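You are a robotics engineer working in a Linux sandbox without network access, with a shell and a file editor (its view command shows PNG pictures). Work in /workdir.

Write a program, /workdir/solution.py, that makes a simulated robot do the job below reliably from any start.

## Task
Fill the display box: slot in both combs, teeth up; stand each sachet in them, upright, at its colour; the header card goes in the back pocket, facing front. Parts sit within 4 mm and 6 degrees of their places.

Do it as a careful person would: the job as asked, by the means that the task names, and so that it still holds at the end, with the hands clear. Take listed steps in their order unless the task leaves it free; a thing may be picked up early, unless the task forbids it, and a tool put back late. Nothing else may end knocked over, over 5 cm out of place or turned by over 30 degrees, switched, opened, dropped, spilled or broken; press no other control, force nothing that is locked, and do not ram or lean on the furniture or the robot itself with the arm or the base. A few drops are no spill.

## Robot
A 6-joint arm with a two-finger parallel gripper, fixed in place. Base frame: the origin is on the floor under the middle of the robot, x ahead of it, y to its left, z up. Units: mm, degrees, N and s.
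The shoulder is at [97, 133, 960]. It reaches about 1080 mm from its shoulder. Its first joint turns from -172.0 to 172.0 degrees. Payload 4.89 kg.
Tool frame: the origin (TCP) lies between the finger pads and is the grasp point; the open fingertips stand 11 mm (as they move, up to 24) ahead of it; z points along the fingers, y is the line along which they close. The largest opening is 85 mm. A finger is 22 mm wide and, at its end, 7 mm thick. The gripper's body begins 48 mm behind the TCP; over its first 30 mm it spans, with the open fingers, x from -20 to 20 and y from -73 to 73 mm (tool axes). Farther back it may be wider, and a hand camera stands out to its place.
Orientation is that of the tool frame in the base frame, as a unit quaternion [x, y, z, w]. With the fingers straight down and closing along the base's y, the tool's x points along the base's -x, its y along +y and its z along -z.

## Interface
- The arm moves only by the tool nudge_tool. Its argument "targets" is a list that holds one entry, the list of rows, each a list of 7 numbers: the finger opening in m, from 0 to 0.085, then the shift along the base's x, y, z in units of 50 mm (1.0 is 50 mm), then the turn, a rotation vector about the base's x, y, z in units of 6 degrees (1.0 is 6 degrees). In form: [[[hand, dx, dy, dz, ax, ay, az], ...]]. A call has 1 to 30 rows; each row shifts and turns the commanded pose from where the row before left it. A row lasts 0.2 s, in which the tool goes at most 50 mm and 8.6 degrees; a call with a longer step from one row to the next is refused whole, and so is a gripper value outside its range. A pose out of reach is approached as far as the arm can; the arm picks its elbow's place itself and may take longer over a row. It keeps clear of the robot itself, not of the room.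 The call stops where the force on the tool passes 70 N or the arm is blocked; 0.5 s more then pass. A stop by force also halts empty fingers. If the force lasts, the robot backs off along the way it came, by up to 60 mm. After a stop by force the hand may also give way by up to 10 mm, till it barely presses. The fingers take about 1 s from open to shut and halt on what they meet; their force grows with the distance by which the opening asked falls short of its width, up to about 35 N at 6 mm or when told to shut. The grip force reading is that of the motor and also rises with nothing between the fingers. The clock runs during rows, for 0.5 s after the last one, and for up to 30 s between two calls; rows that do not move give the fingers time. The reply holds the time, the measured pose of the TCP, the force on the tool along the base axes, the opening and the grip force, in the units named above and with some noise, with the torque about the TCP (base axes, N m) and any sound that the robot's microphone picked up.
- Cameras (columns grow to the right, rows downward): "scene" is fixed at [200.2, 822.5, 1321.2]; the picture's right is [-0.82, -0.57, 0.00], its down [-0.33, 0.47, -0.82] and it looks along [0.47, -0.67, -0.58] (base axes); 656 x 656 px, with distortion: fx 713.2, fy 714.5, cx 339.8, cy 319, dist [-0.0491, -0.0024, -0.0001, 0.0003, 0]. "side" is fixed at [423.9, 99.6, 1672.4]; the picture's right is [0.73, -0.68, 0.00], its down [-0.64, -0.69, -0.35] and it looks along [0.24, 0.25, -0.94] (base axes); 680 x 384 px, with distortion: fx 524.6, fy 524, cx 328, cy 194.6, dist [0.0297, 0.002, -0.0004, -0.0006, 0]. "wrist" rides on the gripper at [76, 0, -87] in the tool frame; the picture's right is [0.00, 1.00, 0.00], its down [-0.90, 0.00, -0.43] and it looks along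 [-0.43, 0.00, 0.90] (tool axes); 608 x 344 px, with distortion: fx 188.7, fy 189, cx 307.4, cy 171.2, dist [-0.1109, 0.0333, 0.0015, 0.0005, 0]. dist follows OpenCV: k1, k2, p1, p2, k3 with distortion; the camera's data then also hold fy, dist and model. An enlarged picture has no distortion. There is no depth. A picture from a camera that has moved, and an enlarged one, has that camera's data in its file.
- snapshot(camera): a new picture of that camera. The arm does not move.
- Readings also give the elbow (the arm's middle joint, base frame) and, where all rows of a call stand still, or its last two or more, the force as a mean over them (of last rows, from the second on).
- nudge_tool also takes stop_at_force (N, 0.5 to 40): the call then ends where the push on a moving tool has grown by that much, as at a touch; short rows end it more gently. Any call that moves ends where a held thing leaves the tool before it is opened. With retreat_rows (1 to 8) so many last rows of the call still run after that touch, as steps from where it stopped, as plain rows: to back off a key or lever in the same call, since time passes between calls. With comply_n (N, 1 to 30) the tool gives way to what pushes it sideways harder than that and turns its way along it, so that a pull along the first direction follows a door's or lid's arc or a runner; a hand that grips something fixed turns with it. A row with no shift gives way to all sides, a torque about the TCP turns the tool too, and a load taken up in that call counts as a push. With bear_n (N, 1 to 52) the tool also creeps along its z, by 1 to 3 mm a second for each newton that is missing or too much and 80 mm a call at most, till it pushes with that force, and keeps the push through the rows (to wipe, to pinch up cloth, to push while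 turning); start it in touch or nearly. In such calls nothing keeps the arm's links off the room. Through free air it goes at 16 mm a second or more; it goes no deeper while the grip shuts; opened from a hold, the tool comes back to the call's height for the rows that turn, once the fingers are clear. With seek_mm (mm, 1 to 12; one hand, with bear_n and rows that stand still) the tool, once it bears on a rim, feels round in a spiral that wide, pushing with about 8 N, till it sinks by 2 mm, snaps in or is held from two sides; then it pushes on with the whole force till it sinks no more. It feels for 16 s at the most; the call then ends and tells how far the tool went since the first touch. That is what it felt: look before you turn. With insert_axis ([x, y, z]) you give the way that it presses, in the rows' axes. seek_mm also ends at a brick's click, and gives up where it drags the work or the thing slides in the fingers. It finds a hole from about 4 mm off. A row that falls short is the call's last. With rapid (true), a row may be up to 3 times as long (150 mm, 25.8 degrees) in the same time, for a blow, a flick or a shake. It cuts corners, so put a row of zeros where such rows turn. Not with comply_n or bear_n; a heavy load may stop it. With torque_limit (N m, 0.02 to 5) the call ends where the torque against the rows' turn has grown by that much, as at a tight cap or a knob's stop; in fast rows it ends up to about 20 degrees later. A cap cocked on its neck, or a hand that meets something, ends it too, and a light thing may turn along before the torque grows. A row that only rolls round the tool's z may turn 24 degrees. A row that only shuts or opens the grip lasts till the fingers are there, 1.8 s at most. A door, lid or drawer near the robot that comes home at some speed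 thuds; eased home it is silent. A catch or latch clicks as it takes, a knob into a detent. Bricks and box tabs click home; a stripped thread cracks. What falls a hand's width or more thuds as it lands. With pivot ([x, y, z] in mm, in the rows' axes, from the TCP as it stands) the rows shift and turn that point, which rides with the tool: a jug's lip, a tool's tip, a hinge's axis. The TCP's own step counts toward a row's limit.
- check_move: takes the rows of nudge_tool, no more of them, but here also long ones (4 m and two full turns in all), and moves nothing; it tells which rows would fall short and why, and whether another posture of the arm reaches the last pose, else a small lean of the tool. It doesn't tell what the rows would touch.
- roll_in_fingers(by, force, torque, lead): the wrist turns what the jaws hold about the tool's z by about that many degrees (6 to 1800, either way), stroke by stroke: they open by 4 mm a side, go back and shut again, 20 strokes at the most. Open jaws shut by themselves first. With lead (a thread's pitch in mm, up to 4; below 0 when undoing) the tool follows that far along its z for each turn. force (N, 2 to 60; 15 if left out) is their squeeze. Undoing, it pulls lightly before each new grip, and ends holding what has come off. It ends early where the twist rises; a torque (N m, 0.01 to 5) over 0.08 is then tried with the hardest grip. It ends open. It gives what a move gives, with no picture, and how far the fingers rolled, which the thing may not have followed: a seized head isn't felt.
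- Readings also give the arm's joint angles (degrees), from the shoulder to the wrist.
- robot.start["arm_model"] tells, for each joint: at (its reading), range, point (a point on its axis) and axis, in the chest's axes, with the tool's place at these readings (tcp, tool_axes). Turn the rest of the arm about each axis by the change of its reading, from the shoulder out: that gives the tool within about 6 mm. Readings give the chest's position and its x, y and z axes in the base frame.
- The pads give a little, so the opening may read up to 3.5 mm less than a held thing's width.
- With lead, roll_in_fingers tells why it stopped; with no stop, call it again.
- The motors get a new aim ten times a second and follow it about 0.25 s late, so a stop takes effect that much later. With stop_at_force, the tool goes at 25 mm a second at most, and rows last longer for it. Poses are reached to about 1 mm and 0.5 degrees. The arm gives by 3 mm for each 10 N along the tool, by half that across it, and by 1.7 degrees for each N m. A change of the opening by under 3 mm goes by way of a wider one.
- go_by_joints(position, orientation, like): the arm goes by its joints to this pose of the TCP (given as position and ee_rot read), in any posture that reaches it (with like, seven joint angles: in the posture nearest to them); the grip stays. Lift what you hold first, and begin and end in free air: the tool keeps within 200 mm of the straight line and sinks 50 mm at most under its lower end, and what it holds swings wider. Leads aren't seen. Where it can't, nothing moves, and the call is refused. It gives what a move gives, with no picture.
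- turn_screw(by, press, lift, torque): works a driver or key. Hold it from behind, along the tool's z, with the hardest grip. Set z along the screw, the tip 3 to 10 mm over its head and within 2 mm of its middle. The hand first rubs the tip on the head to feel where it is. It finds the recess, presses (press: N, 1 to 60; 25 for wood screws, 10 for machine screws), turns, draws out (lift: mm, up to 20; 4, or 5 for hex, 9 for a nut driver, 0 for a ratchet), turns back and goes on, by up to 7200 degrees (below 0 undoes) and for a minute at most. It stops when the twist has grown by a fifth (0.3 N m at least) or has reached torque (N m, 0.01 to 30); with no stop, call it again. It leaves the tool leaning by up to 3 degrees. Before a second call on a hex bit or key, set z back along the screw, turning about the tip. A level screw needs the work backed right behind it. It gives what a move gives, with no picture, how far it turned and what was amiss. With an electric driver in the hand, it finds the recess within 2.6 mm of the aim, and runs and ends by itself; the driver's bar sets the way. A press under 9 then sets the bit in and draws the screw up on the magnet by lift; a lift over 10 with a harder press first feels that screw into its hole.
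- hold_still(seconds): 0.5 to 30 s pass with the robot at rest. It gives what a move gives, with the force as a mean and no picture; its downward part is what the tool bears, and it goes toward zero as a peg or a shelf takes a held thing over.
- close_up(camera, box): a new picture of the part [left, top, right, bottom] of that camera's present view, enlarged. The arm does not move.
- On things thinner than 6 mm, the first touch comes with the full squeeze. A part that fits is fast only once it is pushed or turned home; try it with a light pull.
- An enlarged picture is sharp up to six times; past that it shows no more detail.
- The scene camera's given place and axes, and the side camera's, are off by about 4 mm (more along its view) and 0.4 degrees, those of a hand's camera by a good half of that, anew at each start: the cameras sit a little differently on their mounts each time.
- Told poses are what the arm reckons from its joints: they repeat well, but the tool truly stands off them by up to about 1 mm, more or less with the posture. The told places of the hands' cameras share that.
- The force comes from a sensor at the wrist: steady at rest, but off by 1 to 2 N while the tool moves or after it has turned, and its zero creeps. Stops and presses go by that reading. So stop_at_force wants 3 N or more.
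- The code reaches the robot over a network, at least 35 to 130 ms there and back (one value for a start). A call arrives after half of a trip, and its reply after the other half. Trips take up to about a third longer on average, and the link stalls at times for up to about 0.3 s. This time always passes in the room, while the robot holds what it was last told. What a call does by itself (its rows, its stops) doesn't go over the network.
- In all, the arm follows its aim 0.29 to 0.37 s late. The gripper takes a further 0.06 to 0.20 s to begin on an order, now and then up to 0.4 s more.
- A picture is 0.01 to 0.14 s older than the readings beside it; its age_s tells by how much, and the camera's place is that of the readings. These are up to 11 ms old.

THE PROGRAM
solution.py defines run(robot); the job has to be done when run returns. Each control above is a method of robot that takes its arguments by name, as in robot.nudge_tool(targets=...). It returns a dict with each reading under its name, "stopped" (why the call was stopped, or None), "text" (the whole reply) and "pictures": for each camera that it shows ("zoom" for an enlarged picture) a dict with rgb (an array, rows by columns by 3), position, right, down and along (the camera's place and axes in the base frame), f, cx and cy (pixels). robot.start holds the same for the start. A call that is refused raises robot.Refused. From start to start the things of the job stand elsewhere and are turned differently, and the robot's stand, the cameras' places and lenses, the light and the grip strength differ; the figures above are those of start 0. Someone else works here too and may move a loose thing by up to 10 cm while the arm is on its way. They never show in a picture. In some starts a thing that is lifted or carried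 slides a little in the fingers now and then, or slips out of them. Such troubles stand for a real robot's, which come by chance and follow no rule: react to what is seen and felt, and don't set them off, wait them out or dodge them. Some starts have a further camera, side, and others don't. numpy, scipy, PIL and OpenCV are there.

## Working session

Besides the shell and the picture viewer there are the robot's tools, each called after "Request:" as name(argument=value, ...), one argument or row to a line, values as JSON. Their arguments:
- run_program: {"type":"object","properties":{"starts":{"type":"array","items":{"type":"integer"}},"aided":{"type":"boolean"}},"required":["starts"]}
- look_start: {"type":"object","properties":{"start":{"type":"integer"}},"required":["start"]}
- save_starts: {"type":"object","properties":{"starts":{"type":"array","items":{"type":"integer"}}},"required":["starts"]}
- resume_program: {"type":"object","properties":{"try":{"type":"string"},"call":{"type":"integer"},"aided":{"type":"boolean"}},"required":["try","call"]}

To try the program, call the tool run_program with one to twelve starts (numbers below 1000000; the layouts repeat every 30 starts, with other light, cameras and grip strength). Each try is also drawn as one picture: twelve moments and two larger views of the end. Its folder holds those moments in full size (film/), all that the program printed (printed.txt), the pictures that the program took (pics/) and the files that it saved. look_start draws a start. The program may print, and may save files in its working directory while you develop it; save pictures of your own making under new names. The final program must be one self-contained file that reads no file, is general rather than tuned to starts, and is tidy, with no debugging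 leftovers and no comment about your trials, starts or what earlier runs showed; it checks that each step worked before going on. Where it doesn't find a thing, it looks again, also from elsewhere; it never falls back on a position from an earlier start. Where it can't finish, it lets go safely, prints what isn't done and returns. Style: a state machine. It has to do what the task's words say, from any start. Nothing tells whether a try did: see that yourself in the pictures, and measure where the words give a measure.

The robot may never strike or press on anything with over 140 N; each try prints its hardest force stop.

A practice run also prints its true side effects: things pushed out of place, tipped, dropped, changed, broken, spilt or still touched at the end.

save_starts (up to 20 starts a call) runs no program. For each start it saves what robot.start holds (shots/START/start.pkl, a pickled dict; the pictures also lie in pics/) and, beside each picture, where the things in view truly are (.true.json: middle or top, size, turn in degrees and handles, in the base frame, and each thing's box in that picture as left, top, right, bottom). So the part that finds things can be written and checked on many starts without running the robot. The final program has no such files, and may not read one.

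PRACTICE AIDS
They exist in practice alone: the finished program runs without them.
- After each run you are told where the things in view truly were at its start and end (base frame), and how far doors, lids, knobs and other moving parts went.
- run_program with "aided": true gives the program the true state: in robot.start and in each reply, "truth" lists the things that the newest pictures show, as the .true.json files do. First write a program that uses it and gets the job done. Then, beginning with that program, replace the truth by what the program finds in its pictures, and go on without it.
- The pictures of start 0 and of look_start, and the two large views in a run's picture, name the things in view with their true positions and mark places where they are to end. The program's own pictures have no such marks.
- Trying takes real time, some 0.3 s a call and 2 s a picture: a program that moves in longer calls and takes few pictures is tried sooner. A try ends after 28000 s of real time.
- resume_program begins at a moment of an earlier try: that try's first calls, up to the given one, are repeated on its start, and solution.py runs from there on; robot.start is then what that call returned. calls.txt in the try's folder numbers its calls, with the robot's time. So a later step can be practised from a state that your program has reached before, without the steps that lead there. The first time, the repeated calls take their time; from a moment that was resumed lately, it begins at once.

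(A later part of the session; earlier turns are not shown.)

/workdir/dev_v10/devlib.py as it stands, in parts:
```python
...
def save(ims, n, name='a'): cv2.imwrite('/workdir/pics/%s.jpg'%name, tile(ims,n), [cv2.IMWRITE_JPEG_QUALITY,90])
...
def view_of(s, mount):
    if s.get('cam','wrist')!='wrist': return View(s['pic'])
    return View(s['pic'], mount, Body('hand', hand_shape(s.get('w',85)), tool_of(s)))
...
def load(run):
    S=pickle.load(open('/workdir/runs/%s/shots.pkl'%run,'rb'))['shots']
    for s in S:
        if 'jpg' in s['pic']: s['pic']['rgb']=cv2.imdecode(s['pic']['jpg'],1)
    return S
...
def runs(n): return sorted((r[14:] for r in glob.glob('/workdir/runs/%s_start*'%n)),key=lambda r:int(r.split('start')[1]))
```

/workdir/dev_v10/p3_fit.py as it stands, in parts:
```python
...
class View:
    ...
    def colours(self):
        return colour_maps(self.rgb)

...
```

Request:
run_program(
  starts=[0,2,3,4,5,6,7,9,10,11,12,13],
  aided=true,
)

```text
start 0: the program ran to its end; ended at 123 s after 76 calls; force stops 0; side effects: none; picture: runs/041_start0/film.png
truly, at the start (base frame, mm): display box middle [722.0, 360.0, 748.0], turned -44.0 degrees; card comb middle [620.0, 260.0, 745.0], turned -46.0 degrees; card comb middle [646.0, 286.0, 745.0], turned -46.0 degrees; mint sachet middle [792.0, 175.0, 764.0], turned 46.0 degrees; mint sachet middle [507.0, 503.0, 764.0], turned 31.0 degrees; mint sachet middle [859.0, 110.0, 764.0], turned 46.0 degrees; chamomile sachet middle [539.0, 449.0, 764.0], turned 31.0 degrees; chamomile sachet middle [837.0, 132.0, 764.0], turned 46.0 degrees; chamomile sachet middle [491.0, 529.0, 764.0], turned 31.0 degrees; hibiscus sachet middle [815.0, 153.0, 764.0], turned 46.0 degrees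; hibiscus sachet middle [523.0, 476.0, 764.0], turned 31.0 degrees; hibiscus sachet middle [555.0, 423.0, 764.0], turned 31.0 degrees; header card middle [599.0, 570.0, 791.0], turned -60.0 degrees; comb rack middle [633.0, 273.0, 728.0], turned 44.0 degrees
truly, at the end (base frame, mm): display box middle [721.0, 361.0, 748.0], turned -44.0 degrees; card comb middle [659.0, 300.0, 734.0], turned -45.0 degrees; card comb middle [739.0, 379.0, 745.0], turned -44.0 degrees; mint sachet middle [792.0, 175.0, 764.0], turned 46.0 degrees; mint sachet middle [507.0, 503.0, 764.0], turned 31.0 degrees; mint sachet middle [859.0, 110.0, 764.0], turned 46.0 degrees; chamomile sachet middle [539.0, 449.0, 764.0], turned 31.0 degrees; chamomile sachet middle [837.0, 132.0, 764.0], turned 46.0 degrees; chamomile sachet middle [491.0, 529.0, 764.0], turned 31.0 degrees; hibiscus sachet middle [815.0, 153.0, 764.0], turned 46.0 degrees; hibiscus sachet middle [523.0, 476.0, 764.0], turned 31.0 degrees; hibiscus sachet middle [555.0, 423.0, 764.0], turned 31.0 degrees; header card middle [599.0, 570.0, 791.0], turned -60.0 degrees; comb rack middle [633.0, 273.0, 728.0], turned 44.0 degrees; crimping iron cord middle [843.0, 575.0, 729.0]; sachet rack middle [523.0, 476.0, 734.0], turned -59.0 degrees

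start 2: the program ran to its end; ended at 119 s after 76 calls; force stops 0; side effects: none; picture: runs/041_start2/film.png
truly, at the start (base frame, mm): display box middle [766.0, 433.0, 748.0], turned -43.0 degrees; card comb middle [685.0, 291.0, 745.0], turned -45.0 degrees; card comb middle [711.0, 317.0, 745.0], turned -45.0 degrees; mint sachet middle [844.0, 306.0, 764.0], turned 56.0 degrees; mint sachet middle [557.0, 576.0, 764.0], turned 35.0 degrees; mint sachet middle [921.0, 254.0, 764.0], turned 56.0 degrees; chamomile sachet middle [592.0, 526.0, 764.0], turned 35.0 degrees; chamomile sachet middle [895.0, 271.0, 764.0], turned 56.0 degrees; chamomile sachet middle [539.0, 602.0, 764.0], turned 35.0 degrees; hibiscus sachet middle [870.0, 289.0, 764.0], turned 56.0 degrees; hibiscus sachet middle [575.0, 551.0, 764.0], turned 35.0 degrees; hibiscus sachet middle [610.0, 500.0, 764.0], turned 35.0 degrees; header card middle [642.0, 629.0, 791.0], turned -45.0 degrees
truly, at the end (base frame, mm): display box middle [764.0, 434.0, 748.0], turned -43.0 degrees; card comb middle [726.0, 375.0, 741.0], turned -43.0 degrees; card comb middle [783.0, 453.0, 745.0], turned -43.0 degrees; mint sachet middle [844.0, 306.0, 764.0], turned 56.0 degrees; mint sachet middle [557.0, 576.0, 764.0], turned 35.0 degrees; mint sachet middle [921.0, 254.0, 764.0], turned 56.0 degrees; chamomile sachet middle [592.0, 526.0, 764.0], turned 35.0 degrees; chamomile sachet middle [895.0, 271.0, 764.0], turned 56.0 degrees; chamomile sachet middle [539.0, 602.0, 764.0], turned 35.0 degrees; hibiscus sachet middle [870.0, 289.0, 764.0], turned 56.0 degrees; hibiscus sachet middle [575.0, 551.0, 764.0], turned 35.0 degrees; hibiscus sachet middle [610.0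, 500.0, 764.0], turned 35.0 degrees; header card middle [642.0, 629.0, 791.0], turned -45.0 degrees; comb rack middle [697.0, 303.0, 728.0], turned 45.0 degrees; sachet rack middle [883.0, 280.0, 734.0], turned -34.0 degrees; crimping iron cord middle [843.0, 645.0, 729.0]

start 3: the program ran to its end; ended at 88 s after 52 calls; force stops 0; side effects: none; picture: runs/041_start3/film.png
truly, at the start (base frame, mm): display box middle [682.0, 446.0, 748.0], turned -39.0 degrees; card comb middle [633.0, 287.0, 745.0], turned -44.0 degrees; card comb middle [659.0, 313.0, 745.0], turned -44.0 degrees; mint sachet middle [769.0, 332.0, 764.0], turned 46.0 degrees; mint sachet middle [454.0, 586.0, 764.0], turned 39.0 degrees; mint sachet middle [835.0, 267.0, 764.0], turned 46.0 degrees; chamomile sachet middle [493.0, 537.0, 764.0], turned 39.0 degrees; chamomile sachet middle [813.0, 288.0, 764.0], turned 46.0 degrees; chamomile sachet middle [435.0, 610.0, 764.0], turned 39.0 degrees; hibiscus sachet middle [791.0, 310.0, 764.0], turned 46.0 degrees; hibiscus sachet middle [474.0, 561.0, 764.0], turned 39.0 degrees; hibiscus sachet middle [513.0, 513.0, 764.0], turned 39.0 degrees; header card middle [565.0, 655.0, 791.0], turned -43.0 degrees; comb rack middle [646.0, 300.0, 728.0], turned 46.0 degrees
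truly, at the end (base frame, mm): display box middle [682.0, 446.0, 748.0], turned -39.0 degrees; card comb middle [633.0, 287.0, 745.0], turned -44.0 degrees; card comb middle [648.0, 301.0, 745.0], turned -44.0 degrees; mint sachet middle [769.0, 332.0, 764.0], turned 46.0 degrees; mint sachet middle [454.0, 586.0, 764.0], turned 39.0 degrees; mint sachet middle [835.0, 267.0, 764.0], turned 46.0 degrees; chamomile sachet middle [493.0, 537.0, 764.0], turned 39.0 degrees; chamomile sachet middle [813.0, 288.0, 764.0], turned 46.0 degrees; chamomile sachet middle [435.0, 610.0, 764.0], turned 39.0 degrees; hibiscus sachet middle [791.0, 310.0, 764.0], turned 46.0 degrees; hibiscus sachet middle [474.0, 561.0, 764.0], turned 39.0 degrees; hibiscus sachet middle [513.0, 513.0, 764.0], turned 39.0 degrees; header card middle [565.0, 655.0, 791.0], turned -43.0 degrees; crimping iron cord middle [773.0, 645.0, 729.0]; sachet rack middle [802.0, 299.0, 734.0], turned -44.0 degrees; comb rack middle [646.0, 301.0, 728.0], turned 46.0 degrees

start 4: the program ran to its end; ended at 124 s after 76 calls; force stops 0; side effects: none; picture: runs/041_start4/film.png
truly, at the start (base frame, mm): display box middle [824.0, 370.0, 748.0], turned -44.0 degrees; card comb middle [705.0, 274.0, 745.0], turned -43.0 degrees; card comb middle [729.0, 300.0, 745.0], turned -43.0 degrees; mint sachet middle [898.0, 223.0, 764.0], turned 56.0 degrees; mint sachet middle [557.0, 454.0, 764.0], turned 56.0 degrees; mint sachet middle [976.0, 172.0, 764.0], turned 56.0 degrees; chamomile sachet middle [608.0, 420.0, 764.0], turned 56.0 degrees; chamomile sachet middle [950.0, 189.0, 764.0], turned 56.0 degrees; chamomile sachet middle [531.0, 472.0, 764.0], turned 56.0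 degrees; hibiscus sachet middle [924.0, 206.0, 764.0], turned 56.0 degrees; hibiscus sachet middle [583.0, 437.0, 764.0], turned 56.0 degrees; hibiscus sachet middle [634.0, 402.0, 764.0], turned 56.0 degrees; header card middle [653.0, 539.0, 791.0], turned -22.0 degrees
truly, at the end (base frame, mm): display box middle [823.0, 371.0, 748.0], turned -44.0 degrees; card comb middle [841.0, 389.0, 745.0], turned -44.0 degrees; card comb middle [800.0, 349.0, 767.0], turned -38.0 degrees; mint sachet middle [898.0, 223.0, 764.0], turned 56.0 degrees; mint sachet middle [557.0, 454.0, 764.0], turned 56.0 degrees; mint sachet middle [976.0, 172.0, 764.0], turned 56.0 degrees; chamomile sachet middle [608.0, 420.0, 764.0], turned 56.0 degrees; chamomile sachet middle [950.0, 189.0, 764.0], turned 56.0 degrees; chamomile sachet middle [531.0, 472.0, 764.0], turned 56.0 degrees; hibiscus sachet middle [924.0, 206.0, 764.0], turned 56.0 degrees; hibiscus sachet middle [583.0, 437.0, 764.0], turned 56.0 degrees; hibiscus sachet middle [634.0, 402.0, 764.0], turned 56.0 degrees; header card middle [653.0, 539.0, 791.0], turned -22.0 degrees; comb rack middle [717.0, 287.0, 728.0], turned 47.0 degrees; crimping iron cord middle [914.0, 575.0, 729.0]; sachet rack middle [937.0, 197.0, 734.0], turned -34.0 degrees

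start 5: the program ran to its end; ended at 94 s after 52 calls; force stops 0; side effects: none; picture: runs/041_start5/film.png
truly, at the start (base frame, mm): display box middle [870.0, 417.0, 748.0], turned -45.0 degrees; card comb middle [749.0, 333.0, 745.0], turned -40.0 degrees; card comb middle [772.0, 361.0, 745.0], turned -40.0 degrees; mint sachet middle [910.0, 238.0, 764.0], turned 33.0 degrees; mint sachet middle [612.0, 539.0, 764.0], turned 20.0 degrees; mint sachet middle [960.0, 159.0, 764.0], turned 33.0 degrees; chamomile sachet middle [634.0, 481.0, 764.0], turned 20.0 degrees; chamomile sachet middle [944.0, 185.0, 764.0], turned 33.0 degrees; chamomile sachet middle [601.0, 568.0, 764.0], turned 20.0 degrees; hibiscus sachet middle [927.0, 212.0, 764.0], turned 33.0 degrees; hibiscus sachet middle [623.0, 510.0, 764.0], turned 20.0 degrees; hibiscus sachet middle [645.0, 452.0, 764.0], turned 20.0 degrees; header card middle [712.0, 595.0, 791.0], turned -34.0 degrees
truly, at the end (base frame, mm): display box middle [870.0, 417.0, 748.0], turned -45.0 degrees; card comb middle [758.0, 339.0, 757.0], turned -40.0 degrees; card comb middle [772.0, 361.0, 745.0], turned -40.0 degrees; mint sachet middle [910.0, 238.0, 764.0], turned 33.0 degrees; mint sachet middle [612.0, 539.0, 764.0], turned 20.0 degrees; mint sachet middle [960.0, 159.0, 764.0], turned 33.0 degrees; chamomile sachet middle [634.0, 481.0, 764.0], turned 20.0 degrees; chamomile sachet middle [944.0, 185.0, 764.0], turned 33.0 degrees; chamomile sachet middle [601.0, 568.0, 764.0], turned 20.0 degrees; hibiscus sachet middle [927.0, 212.0, 764.0], turned 33.0 degrees; hibiscus sachet middle [623.0, 510.0, 764.0], turned 20.0 degrees; hibiscus sachet middle [645.0,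 452.0, 764.0], turned 20.0 degrees; header card middle [712.0, 595.0, 791.0], turned -34.0 degrees; comb rack middle [760.0, 347.0, 728.0], turned 50.0 degrees; crimping iron cord middle [949.0, 610.0, 729.0]; card rack middle [711.0, 594.0, 733.0], turned 56.0 degrees

start 6: the program ran to its end; ended at 88 s after 54 calls; force stops 0; side effects: none; picture: runs/041_start6/film.png
truly, at the start (base frame, mm): display box middle [799.0, 417.0, 748.0], turned -45.0 degrees; card comb middle [722.0, 297.0, 745.0], turned -41.0 degrees; card comb middle [746.0, 324.0, 745.0], turned -41.0 degrees; mint sachet middle [870.0, 247.0, 764.0], turned 40.0 degrees; mint sachet middle [531.0, 488.0, 764.0], turned 50.0 degrees; mint sachet middle [930.0, 175.0, 764.0], turned 40.0 degrees; chamomile sachet middle [578.0, 448.0, 764.0], turned 50.0 degrees; chamomile sachet middle [910.0, 199.0, 764.0], turned 40.0 degrees; chamomile sachet middle [507.0, 508.0, 764.0], turned 50.0 degrees; hibiscus sachet middle [890.0, 223.0, 764.0], turned 40.0 degrees; hibiscus sachet middle [554.0, 468.0, 764.0], turned 50.0 degrees; hibiscus sachet middle [602.0, 428.0, 764.0], turned 50.0 degrees; header card middle [653.0, 557.0, 791.0], turned -36.0 degrees; sachet rack middle [554.0, 468.0, 734.0], turned -40.0 degrees; comb rack middle [734.0, 310.0, 728.0], turned 49.0 degrees
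truly, at the end (base frame, mm): display box middle [799.0, 417.0, 748.0], turned -45.0 degrees; card comb middle [732.0, 311.0, 745.0], turned -41.0 degrees; card comb middle [747.0, 325.0, 745.0], turned -41.0 degrees; mint sachet middle [870.0, 247.0, 764.0], turned 40.0 degrees; mint sachet middle [531.0, 488.0, 764.0], turned 50.0 degrees; mint sachet middle [930.0, 175.0, 764.0], turned 40.0 degrees; chamomile sachet middle [578.0, 448.0, 764.0], turned 50.0 degrees; chamomile sachet middle [910.0, 199.0, 764.0], turned 40.0 degrees; chamomile sachet middle [507.0, 508.0, 764.0], turned 50.0 degrees; hibiscus sachet middle [890.0, 223.0, 764.0], turned 40.0 degrees; hibiscus sachet middle [554.0, 468.0, 764.0], turned 50.0 degrees; hibiscus sachet middle [602.0, 428.0, 764.0], turned 50.0 degrees; header card middle [653.0, 557.0, 791.0], turned -36.0 degrees; comb rack middle [734.0, 310.0, 728.0], turned 49.0 degrees; crimping iron cord middle [879.0, 610.0, 729.0]; card rack middle [652.0, 556.0, 733.0], turned 54.0 degrees

start 7: the program ran to its end; ended at 125 s after 80 calls; force stops 0; side effects: none; picture: runs/041_start7/film.png
truly, at the start (base frame, mm): display box middle [725.0, 357.0, 748.0], turned -47.0 degrees; card comb middle [605.0, 261.0, 745.0], turned -50.0 degrees; card comb middle [633.0, 284.0, 745.0], turned -50.0 degrees; mint sachet middle [762.0, 155.0, 764.0], turned 60.0 degrees; mint sachet middle [474.0, 478.0, 764.0], turned 48.0 degrees; mint sachet middle [842.0, 108.0, 764.0], turned 60.0 degrees; chamomile sachet middle [519.0, 436.0, 764.0], turned 48.0 degrees; chamomile sachet middle [815.0, 124.0, 764.0], turned 60.0 degrees; chamomile sachet middle [451.0, 499.0, 764.0], turned 48.0 degrees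; hibiscus sachet middle [789.0, 139.0, 764.0], turned 60.0 degrees; hibiscus sachet middle [497.0, 457.0, 764.0], turned 48.0 degrees; hibiscus sachet middle [542.0, 415.0, 764.0], turned 48.0 degrees; header card middle [581.0, 504.0, 791.0], turned -45.0 degrees
truly, at the end (base frame, mm): display box middle [724.0, 358.0, 748.0], turned -46.0 degrees; card comb middle [743.0, 376.0, 745.0], turned -46.0 degrees; card comb middle [664.0, 308.0, 741.0], turned -49.0 degrees; mint sachet middle [762.0, 155.0, 764.0], turned 60.0 degrees; mint sachet middle [474.0, 478.0, 764.0], turned 48.0 degrees; mint sachet middle [842.0, 108.0, 764.0], turned 60.0 degrees; chamomile sachet middle [519.0, 436.0, 764.0], turned 48.0 degrees; chamomile sachet middle [815.0, 124.0, 764.0], turned 60.0 degrees; chamomile sachet middle [451.0, 499.0, 764.0], turned 48.0 degrees; hibiscus sachet middle [789.0, 139.0, 764.0], turned 60.0 degrees; hibiscus sachet middle [497.0, 457.0, 764.0], turned 48.0 degrees; hibiscus sachet middle [542.0, 415.0, 764.0], turned 48.0 degrees; header card middle [581.0, 504.0, 791.0], turned -45.0 degrees; comb rack middle [619.0, 273.0, 728.0], turned 40.0 degrees; crimping iron cord middle [808.0, 539.0, 729.0]; card rack middle [580.0, 502.0, 733.0], turned 45.0 degrees

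start 9: the program ran to its end; ended at 123 s after 80 calls; force stops 0; side effects: none; picture: runs/041_start9/film.png
truly, at the start (base frame, mm): display box middle [763.0, 319.0, 748.0], turned -46.0 degrees; card comb middle [625.0, 188.0, 745.0], turned -54.0 degrees; card comb middle [654.0, 209.0, 745.0], turned -54.0 degrees; mint sachet middle [799.0, 149.0, 764.0], turned 43.0 degrees; mint sachet middle [496.0, 411.0, 764.0], turned 53.0 degrees; mint sachet middle [862.0, 81.0, 764.0], turned 43.0 degrees; chamomile sachet middle [546.0, 374.0, 764.0], turned 53.0 degrees; chamomile sachet middle [841.0, 104.0, 764.0], turned 43.0 degrees; chamomile sachet middle [471.0, 429.0, 764.0], turned 53.0 degrees; hibiscus sachet middle [820.0, 126.0, 764.0], turned 43.0 degrees; hibiscus sachet middle [521.0, 392.0, 764.0], turned 53.0 degrees; hibiscus sachet middle [571.0, 355.0, 764.0], turned 53.0 degrees; header card middle [640.0, 487.0, 791.0], turned -31.0 degrees; sachet rack middle [521.0, 392.0, 734.0], turned -37.0 degrees; comb rack middle [639.0, 198.0, 728.0], turned 36.0 degrees; card rack middle [639.0, 485.0, 733.0], turned 59.0 degrees
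truly, at the end (base frame, mm): display box middle [762.0, 320.0, 748.0], turned -46.0 degrees; card comb middle [780.0, 337.0, 745.0], turned -46.0 degrees; card comb middle [729.0, 287.0, 745.0], turned -47.0 degrees; mint sachet middle [799.0, 149.0, 764.0], turned 43.0 degrees; mint sachet middle [496.0, 411.0, 764.0], turned 53.0 degrees; mint sachet middle [862.0, 81.0, 764.0], turned 43.0 degrees; chamomile sachet middle [546.0, 374.0, 764.0], turned 53.0 degrees; chamomile sachet middle [841.0, 104.0, 764.0], turned 43.0 degrees; chamomile sachet middle [471.0, 429.0, 764.0], turned 53.0 degrees; hibiscus sachet middle [820.0, 126.0, 764.0], turned 43.0 degrees; hibiscus sachet middle [521.0, 392.0, 764.0], turned 53.0 degrees; hibiscus sachet middle [571.0, 355.0, 764.0], turned 53.0 degrees; header card middle [640.0, 487.0, 791.0], turned -31.0 degrees; crimping iron cord middle [843.0, 504.0, 729.0]; comb rack middle [640.0, 199.0, 728.0], turned 36.0 degrees; card rack middle [639.0, 485.0, 733.0], turned 59.0 degrees

start 10: the program ran to its end; ended at 112 s after 76 calls; force stops 0; side effects: none; picture: runs/041_start10/film.png
truly, at the start (base frame, mm): display box middle [694.0, 459.0, 748.0], turned -46.0 degrees; card comb middle [588.0, 328.0, 745.0], turned -42.0 degrees; card comb middle [612.0, 355.0, 745.0], turned -42.0 degrees; mint sachet middle [719.0, 257.0, 764.0], turned 61.0 degrees; mint sachet middle [416.0, 524.0, 764.0], turned 64.0 degrees; mint sachet middle [801.0, 212.0, 764.0], turned 61.0 degrees; chamomile sachet middle [471.0, 497.0, 764.0], turned 64.0 degrees; chamomile sachet middle [773.0, 227.0, 764.0], turned 61.0 degrees; chamomile sachet middle [388.0, 538.0, 764.0], turned 64.0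 degrees; hibiscus sachet middle [746.0, 242.0, 764.0], turned 61.0 degrees; hibiscus sachet middle [443.0, 511.0, 764.0], turned 64.0 degrees; hibiscus sachet middle [499.0, 484.0, 764.0], turned 64.0 degrees; header card middle [559.0, 633.0, 791.0], turned -34.0 degrees; comb rack middle [600.0, 342.0, 728.0], turned 48.0 degrees; sachet rack middle [443.0, 511.0, 734.0], turned -26.0 degrees; card rack middle [558.0, 631.0, 733.0], turned 56.0 degrees
truly, at the end (base frame, mm): display box middle [693.0, 460.0, 748.0], turned -45.0 degrees; card comb middle [638.0, 387.0, 722.0], turned -45.0 degrees; card comb middle [711.0, 478.0, 745.0], turned -46.0 degrees; mint sachet middle [719.0, 257.0, 764.0], turned 61.0 degrees; mint sachet middle [416.0, 524.0, 764.0], turned 64.0 degrees; mint sachet middle [801.0, 212.0, 764.0], turned 61.0 degrees; chamomile sachet middle [471.0, 497.0, 764.0], turned 64.0 degrees; chamomile sachet middle [773.0, 227.0, 764.0], turned 61.0 degrees; chamomile sachet middle [388.0, 538.0, 764.0], turned 64.0 degrees; hibiscus sachet middle [746.0, 242.0, 764.0], turned 61.0 degrees; hibiscus sachet middle [443.0, 511.0, 764.0], turned 64.0 degrees; hibiscus sachet middle [499.0, 484.0, 764.0], turned 64.0 degrees; header card middle [559.0, 633.0, 791.0], turned -34.0 degrees; comb rack middle [601.0, 342.0, 728.0], turned 48.0 degrees; crimping iron cord middle [772.0, 646.0, 729.0]; card rack middle [558.0, 631.0, 733.0], turned 56.0 degrees

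start 11: the program ran to its end; ended at 130 s after 80 calls; force stops 0; side effects: none; picture: runs/041_start11/film.png
truly, at the start (base frame, mm): display box middle [789.0, 505.0, 748.0], turned -43.0 degrees; card comb middle [684.0, 357.0, 745.0], turned -39.0 degrees; card comb middle [707.0, 386.0, 745.0], turned -39.0 degrees; mint sachet middle [820.0, 284.0, 764.0], turned 35.0 degrees; mint sachet middle [540.0, 610.0, 764.0], turned 42.0 degrees; mint sachet middle [874.0, 208.0, 764.0], turned 35.0 degrees; chamomile sachet middle [582.0, 564.0, 764.0], turned 42.0 degrees; chamomile sachet middle [856.0, 234.0, 764.0], turned 35.0 degrees; chamomile sachet middle [519.0, 633.0, 764.0], turned 42.0 degrees; hibiscus sachet middle [838.0, 259.0, 764.0], turned 35.0 degrees; hibiscus sachet middle [561.0, 587.0, 764.0], turned 42.0 degrees; hibiscus sachet middle [602.0, 541.0, 764.0], turned 42.0 degrees; header card middle [649.0, 693.0, 791.0], turned -39.0 degrees; comb rack middle [696.0, 372.0, 728.0], turned 51.0 degrees; sachet rack middle [847.0, 246.0, 734.0], turned -55.0 degrees
truly, at the end (base frame, mm): display box middle [787.0, 506.0, 748.0], turned -43.0 degrees; card comb middle [805.0, 525.0, 745.0], turned -43.0 degrees; card comb middle [765.0, 475.0, 767.0], turned -41.0 degrees; mint sachet middle [820.0, 284.0, 764.0], turned 35.0 degrees; mint sachet middle [540.0, 610.0, 764.0], turned 42.0 degrees; mint sachet middle [874.0, 208.0, 764.0], turned 35.0 degrees; chamomile sachet middle [582.0, 564.0, 764.0], turned 42.0 degrees; chamomile sachet middle [856.0, 234.0, 764.0], turned 35.0 degrees; chamomile sachet middle [519.0, 633.0, 764.0], turned 42.0 degrees; hibiscus sachet middle [838.0, 259.0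, 764.0], turned 35.0 degrees; hibiscus sachet middle [561.0, 587.0, 764.0], turned 42.0 degrees; hibiscus sachet middle [602.0, 541.0, 764.0], turned 42.0 degrees; header card middle [649.0, 693.0, 791.0], turned -39.0 degrees; comb rack middle [696.0, 372.0, 728.0], turned 51.0 degrees; crimping iron cord middle [879.0, 681.0, 729.0]; card rack middle [648.0, 691.0, 733.0], turned 51.0 degrees

start 12: the program ran to its end; ended at 117 s after 76 calls; force stops 0; side effects: none; picture: runs/041_start12/film.png
truly, at the start (base frame, mm): display box middle [810.0, 339.0, 748.0], turned -48.0 degrees; card comb middle [694.0, 248.0, 745.0], turned -53.0 degrees; card comb middle [722.0, 270.0, 745.0], turned -53.0 degrees; mint sachet middle [862.0, 186.0, 764.0], turned 38.0 degrees; mint sachet middle [574.0, 483.0, 764.0], turned 9.0 degrees; mint sachet middle [919.0, 112.0, 764.0], turned 38.0 degrees; chamomile sachet middle [584.0, 421.0, 764.0], turned 9.0 degrees; chamomile sachet middle [900.0, 137.0, 764.0], turned 38.0 degrees; chamomile sachet middle [569.0, 513.0, 764.0], turned 9.0 degrees; hibiscus sachet middle [881.0, 161.0, 764.0], turned 38.0 degrees; hibiscus sachet middle [579.0, 452.0, 764.0], turned 9.0 degrees; hibiscus sachet middle [589.0, 391.0, 764.0], turned 9.0 degrees; header card middle [648.0, 565.0, 791.0], turned -53.0 degrees; comb rack middle [708.0, 259.0, 728.0], turned 37.0 degrees; sachet rack middle [579.0, 452.0, 734.0], turned -81.0 degrees; card rack middle [647.0, 564.0, 733.0], turned 37.0 degrees
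truly, at the end (base frame, mm): display box middle [809.0, 340.0, 748.0], turned -48.0 degrees; card comb middle [723.0, 271.0, 745.0], turned -53.0 degrees; card comb middle [828.0, 358.0, 745.0], turned -48.0 degrees; mint sachet middle [862.0, 186.0, 764.0], turned 38.0 degrees; mint sachet middle [574.0, 483.0, 764.0], turned 9.0 degrees; mint sachet middle [919.0, 112.0, 764.0], turned 38.0 degrees; chamomile sachet middle [584.0, 421.0, 764.0], turned 9.0 degrees; chamomile sachet middle [900.0, 137.0, 764.0], turned 38.0 degrees; chamomile sachet middle [569.0, 513.0, 764.0], turned 9.0 degrees; hibiscus sachet middle [881.0, 161.0, 764.0], turned 38.0 degrees; hibiscus sachet middle [579.0, 452.0, 764.0], turned 9.0 degrees; hibiscus sachet middle [589.0, 391.0, 764.0], turned 9.0 degrees; header card middle [648.0, 565.0, 791.0], turned -53.0 degrees; comb rack middle [709.0, 260.0, 728.0], turned 37.0 degrees; crimping iron cord middle [879.0, 539.0, 729.0]; sachet rack middle [890.0, 149.0, 734.0], turned -52.0 degrees

start 13: the program ran to its end; ended at 100 s after 54 calls; force stops 0; side effects: none; picture: runs/041_start13/film.png
truly, at the start (base frame, mm): display box middle [919.0, 387.0, 748.0], turned -38.0 degrees; card comb middle [723.0, 321.0, 745.0], turned -58.0 degrees; card comb middle [754.0, 340.0, 745.0], turned -58.0 degrees; mint sachet middle [871.0, 198.0, 764.0], turned 50.0 degrees; mint sachet middle [616.0, 547.0, 764.0], turned 58.0 degrees; mint sachet middle [942.0, 138.0, 764.0], turned 50.0 degrees; chamomile sachet middle [669.0, 514.0, 764.0], turned 58.0 degrees; chamomile sachet middle [918.0, 158.0, 764.0], turned 50.0 degrees; chamomile sachet middle [590.0, 563.0, 764.0], turned 58.0 degrees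; hibiscus sachet middle [894.0, 178.0, 764.0], turned 50.0 degrees; hibiscus sachet middle [643.0, 530.0, 764.0], turned 58.0 degrees; hibiscus sachet middle [695.0, 497.0, 764.0], turned 58.0 degrees; header card middle [722.0, 619.0, 791.0], turned -43.0 degrees
truly, at the end (base frame, mm): display box middle [919.0, 387.0, 748.0], turned -38.0 degrees; card comb middle [825.0, 361.0, 741.0], turned -46.0 degrees; card comb middle [754.0, 341.0, 745.0], turned -58.0 degrees; mint sachet middle [871.0, 198.0, 764.0], turned 50.0 degrees; mint sachet middle [616.0, 547.0, 764.0], turned 58.0 degrees; mint sachet middle [942.0, 138.0, 764.0], turned 50.0 degrees; chamomile sachet middle [669.0, 514.0, 764.0], turned 58.0 degrees; chamomile sachet middle [918.0, 158.0, 764.0], turned 50.0 degrees; chamomile sachet middle [590.0, 563.0, 764.0], turned 58.0 degrees; hibiscus sachet middle [894.0, 178.0, 764.0], turned 50.0 degrees; hibiscus sachet middle [643.0, 530.0, 764.0], turned 58.0 degrees; hibiscus sachet middle [695.0, 497.0, 764.0], turned 58.0 degrees; header card middle [722.0, 619.0, 791.0], turned -43.0 degrees; crimping iron cord middle [949.0, 610.0, 729.0]; comb rack middle [739.0, 331.0, 728.0], turned 32.0 degrees; crimping iron plug middle [1170.0, 385.0, 764.0], turned -135.0 degrees
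```

```bash
cd /workdir; cp final_v2.py solution.py; for d in $(ls -d runs/041_start* | sort -V); do echo "$d $(grep -h 'dropped at' $d/log.txt | cut -c7-)"; grep -h FALLEN $d/log.txt | sort -u | grep -v "\[ *-\?0\.[0-9] *2[56]\.[0-9] *2[45]\.[0-9]\]" | cut -c1-150 | head -2; done; cd dev; cat > t63.py <<'E'
from devlib import *
ims=[]
for r in runs(sys.argv[1]):
    S=[s for s in load(r) if s['tag'].startswith('seek')]
    s=S[int(sys.argv[2])]; im=(255*(s['pic']['rgb'][...,::-1]/255)**0.8).astype(np.uint8); im=cv2.resize(im,(500,283)); cv2.putText(im,r,(5,18),0,0.55,(0,255,255),1,cv2.LINE_AA); ims.append(im)
save(ims,3)
E
python3 t63.py 041 4
```

```text
runs/041_start0 dropped at row 2 of 5
FALLEN [ -2.3 -86.7  13.6] yaw -1 {'size': [207.0, 4.0, 42.0], 'yaw': -45.0, 'tilt': 58, 'foot_top_z': [720.0, 748.0]}
FALLEN [ -3.1 -86.1  13.6] yaw -1 {'size': [207.0, 4.0, 42.0], 'yaw': -45.0, 'tilt': 58, 'foot_top_z': [720.0, 748.0]}
runs/041_start2 dropped at row 3 of 6
FALLEN [ 10.8 -68.8  19.5] yaw 0 {'size': [207.0, 4.0, 42.0], 'yaw': -43.0, 'tilt': 0, 'foot_top_z': [720.0, 762.0]}
FALLEN [ 11.3 -69.2  19.5] yaw 0 {'size': [207.0, 4.0, 42.0], 'yaw': -43.0, 'tilt': 0, 'foot_top_z': [720.0, 762.0]}
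runs/041_start3 dropped at row 2 of 9
FALLEN [  61.8 -153.6   24.4] yaw -5 {'size': [207.0, 4.0, 42.0], 'yaw': -44.0, 'tilt': 5, 'foot_top_z': [724.0, 766.0]}
FALLEN [  62.3 -154.2   24.4] yaw -5 {'size': [207.0, 4.0, 42.0], 'yaw': -44.0, 'tilt': 5, 'foot_top_z': [724.0, 766.0]}
runs/041_start4 dropped at row 4 of 5
FALLEN [ -1.6 -31.5  47.3] yaw 6 {'size': [207.0, 4.0, 42.0], 'yaw': -38.0, 'tilt': 90, 'foot_top_z': [765.0, 769.0]}
FALLEN [ -1.9 -31.4  47.3] yaw 6 {'size': [207.0, 4.0, 42.0], 'yaw': -38.0, 'tilt': 90, 'foot_top_z': [765.0, 769.0]}
runs/041_start5 dropped at row 1 of 7
FALLEN [ -23.6 -133.8   37. ] yaw 5 {'size': [207.0, 4.0, 42.0], 'yaw': -40.0, 'tilt': 0, 'foot_top_z': [736.0, 778.0]}
FALLEN [ -23.6 -134.    36.9] yaw 5 {'size': [207.0, 4.0, 42.0], 'yaw': -40.0, 'tilt': 0, 'foot_top_z': [736.0, 778.0]}
runs/041_start6 dropped at row 1 of 7
FALLEN [  26.7 -117.1   32.2] yaw 4 {'size': [207.0, 4.0, 42.0], 'yaw': -41.0, 'tilt': 43, 'foot_top_z': [736.0, 769.0]}
FALLEN [  27.3 -121.3   24.2] yaw 4 {'size': [207.0, 4.0, 42.0], 'yaw': -41.0, 'tilt': 63, 'foot_top_z': [734.0, 757.0]}
runs/041_start7 dropped at row 2 of 5
FALLEN [ -5.3 -78.3  20.5] yaw -3 {'size': [207.0, 4.0, 42.0], 'yaw': -49.0, 'tilt': 0, 'foot_top_z': [720.0, 762.0]}
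FALLEN [ -5.5 -78.   20.5] yaw -2 {'size': [207.0, 4.0, 42.0], 'yaw': -49.0, 'tilt': 0, 'foot_top_z': [720.0, 762.0]}
runs/041_start9 dropped at row 3 of 5
FALLEN [ -0.4 -46.6  23.7] yaw -1 {'size': [207.0, 4.0, 42.0], 'yaw': -47.0, 'tilt': 0, 'foot_top_z': [724.0, 766.0]}
FALLEN [ -0.4 -47.   23.8] yaw -1 {'size': [207.0, 4.0, 42.0], 'yaw': -47.0, 'tilt': 0, 'foot_top_z': [724.0, 766.0]}
runs/041_start10 dropped at row 2 of 6
FALLEN [ 12.8 -91.1   1.5] yaw 1 {'size': [207.0, 4.0, 42.0], 'yaw': -45.0, 'tilt': 90, 'foot_top_z': [720.0, 724.0]}
FALLEN [-1.1 24.7 24.5] yaw -0 {'size': [207.0, 4.0, 42.0], 'yaw': -46.0, 'tilt': 0, 'foot_top_z': [724.0, 766.0]}
runs/041_start11 dropped at row 3 of 5
FALLEN [  5.4 -38.9  46.4] yaw 2 {'size': [207.0, 4.0, 42.0], 'yaw': -41.0, 'tilt': 90, 'foot_top_z': [765.0, 769.0]}
FALLEN [  5.7 -38.1  46.4] yaw 2 {'size': [207.0, 4.0, 42.0], 'yaw': -41.0, 'tilt': 90, 'foot_top_z': [765.0, 769.0]}
runs/041_start12 dropped at row 2 of 5
FALLEN [  -5.7 -110.7   24.7] yaw -5 {'size': [207.0, 4.0, 42.0], 'yaw': -53.0, 'tilt': 0, 'foot_top_z': [724.0, 766.0]}
FALLEN [  -5.9 -110.8   24.6] yaw -5 {'size': [207.0, 4.0, 42.0], 'yaw': -53.0, 'tilt': 0, 'foot_top_z': [724.0, 766.0]}
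runs/041_start13 dropped at row 4 of 8
FALLEN [-103.2 -136.9   26.1] yaw -20 {'size': [207.0, 4.0, 42.0], 'yaw': -58.0, 'tilt': 0, 'foot_top_z': [724.0, 766.0]}
FALLEN [-103.4 -136.7   26.1] yaw -20 {'size': [207.0, 4.0, 42.0], 'yaw': -58.0, 'tilt': 0, 'foot_top_z': [724.0, 766.0]}
```

View /workdir/pics/a.jpg

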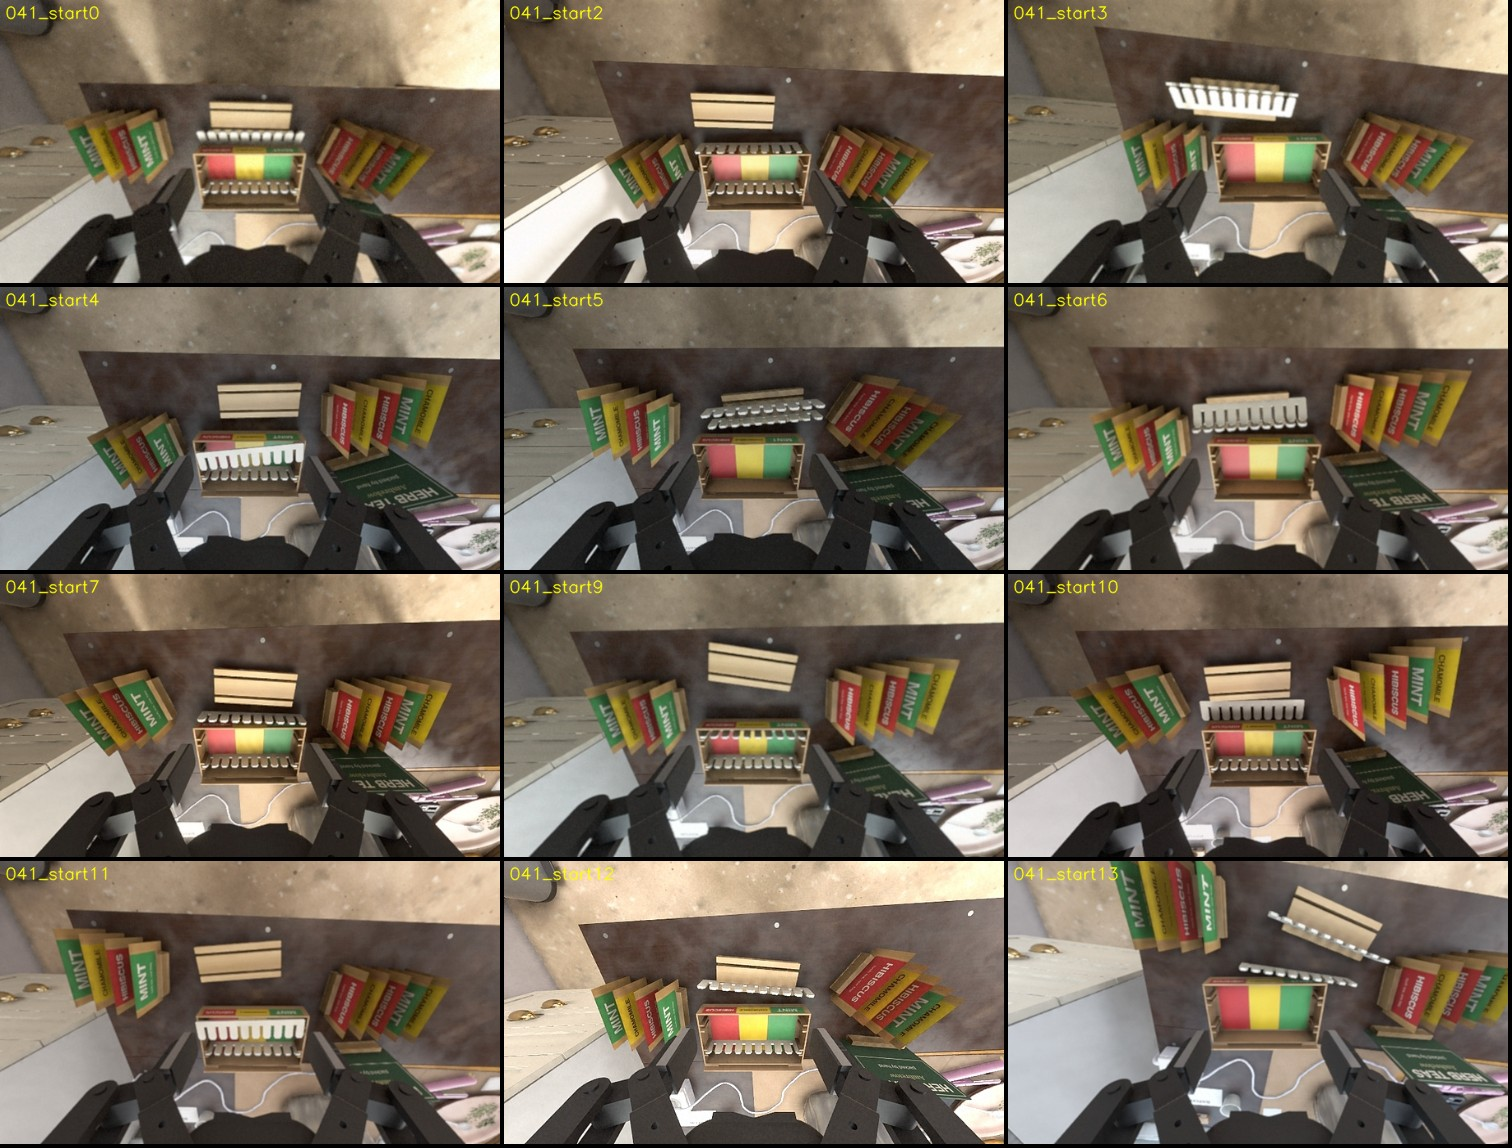

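```bash
cd /workdir/dev; cat sub.py; cat > t64.py <<'E'
from devlib import *
ims=[]
for r in runs('041')[:6]:
    S=[s for s in load(r) if s['tag'].startswith('seek')]
    for s in (S[-3],S[-1]):
        v=view_of(s,s['mount']); m=(v.colours['white']*255).astype(np.uint8); im=cv2.resize(np.dstack([m]*3),(400,226)); cv2.putText(im,r,(5,18),0,0.55,(0,255,255),1,cv2.LINE_AA); ims.append(im)
save(ims,4)
E
python3 t64.py
```

```text
def sub(f,a,b):
    s=open(f).read(); assert s.count(a)==1,(f,a,s.count(a)); open(f,'w').write(s.replace(a,b))
def between(f,a,b,new):
    s=open(f).read(); assert s.count(a)==1,(f,a,s.count(a)); i=s.index(a); j=s.index(b,i); open(f,'w').write(s[:i]+new+s[j:])
```

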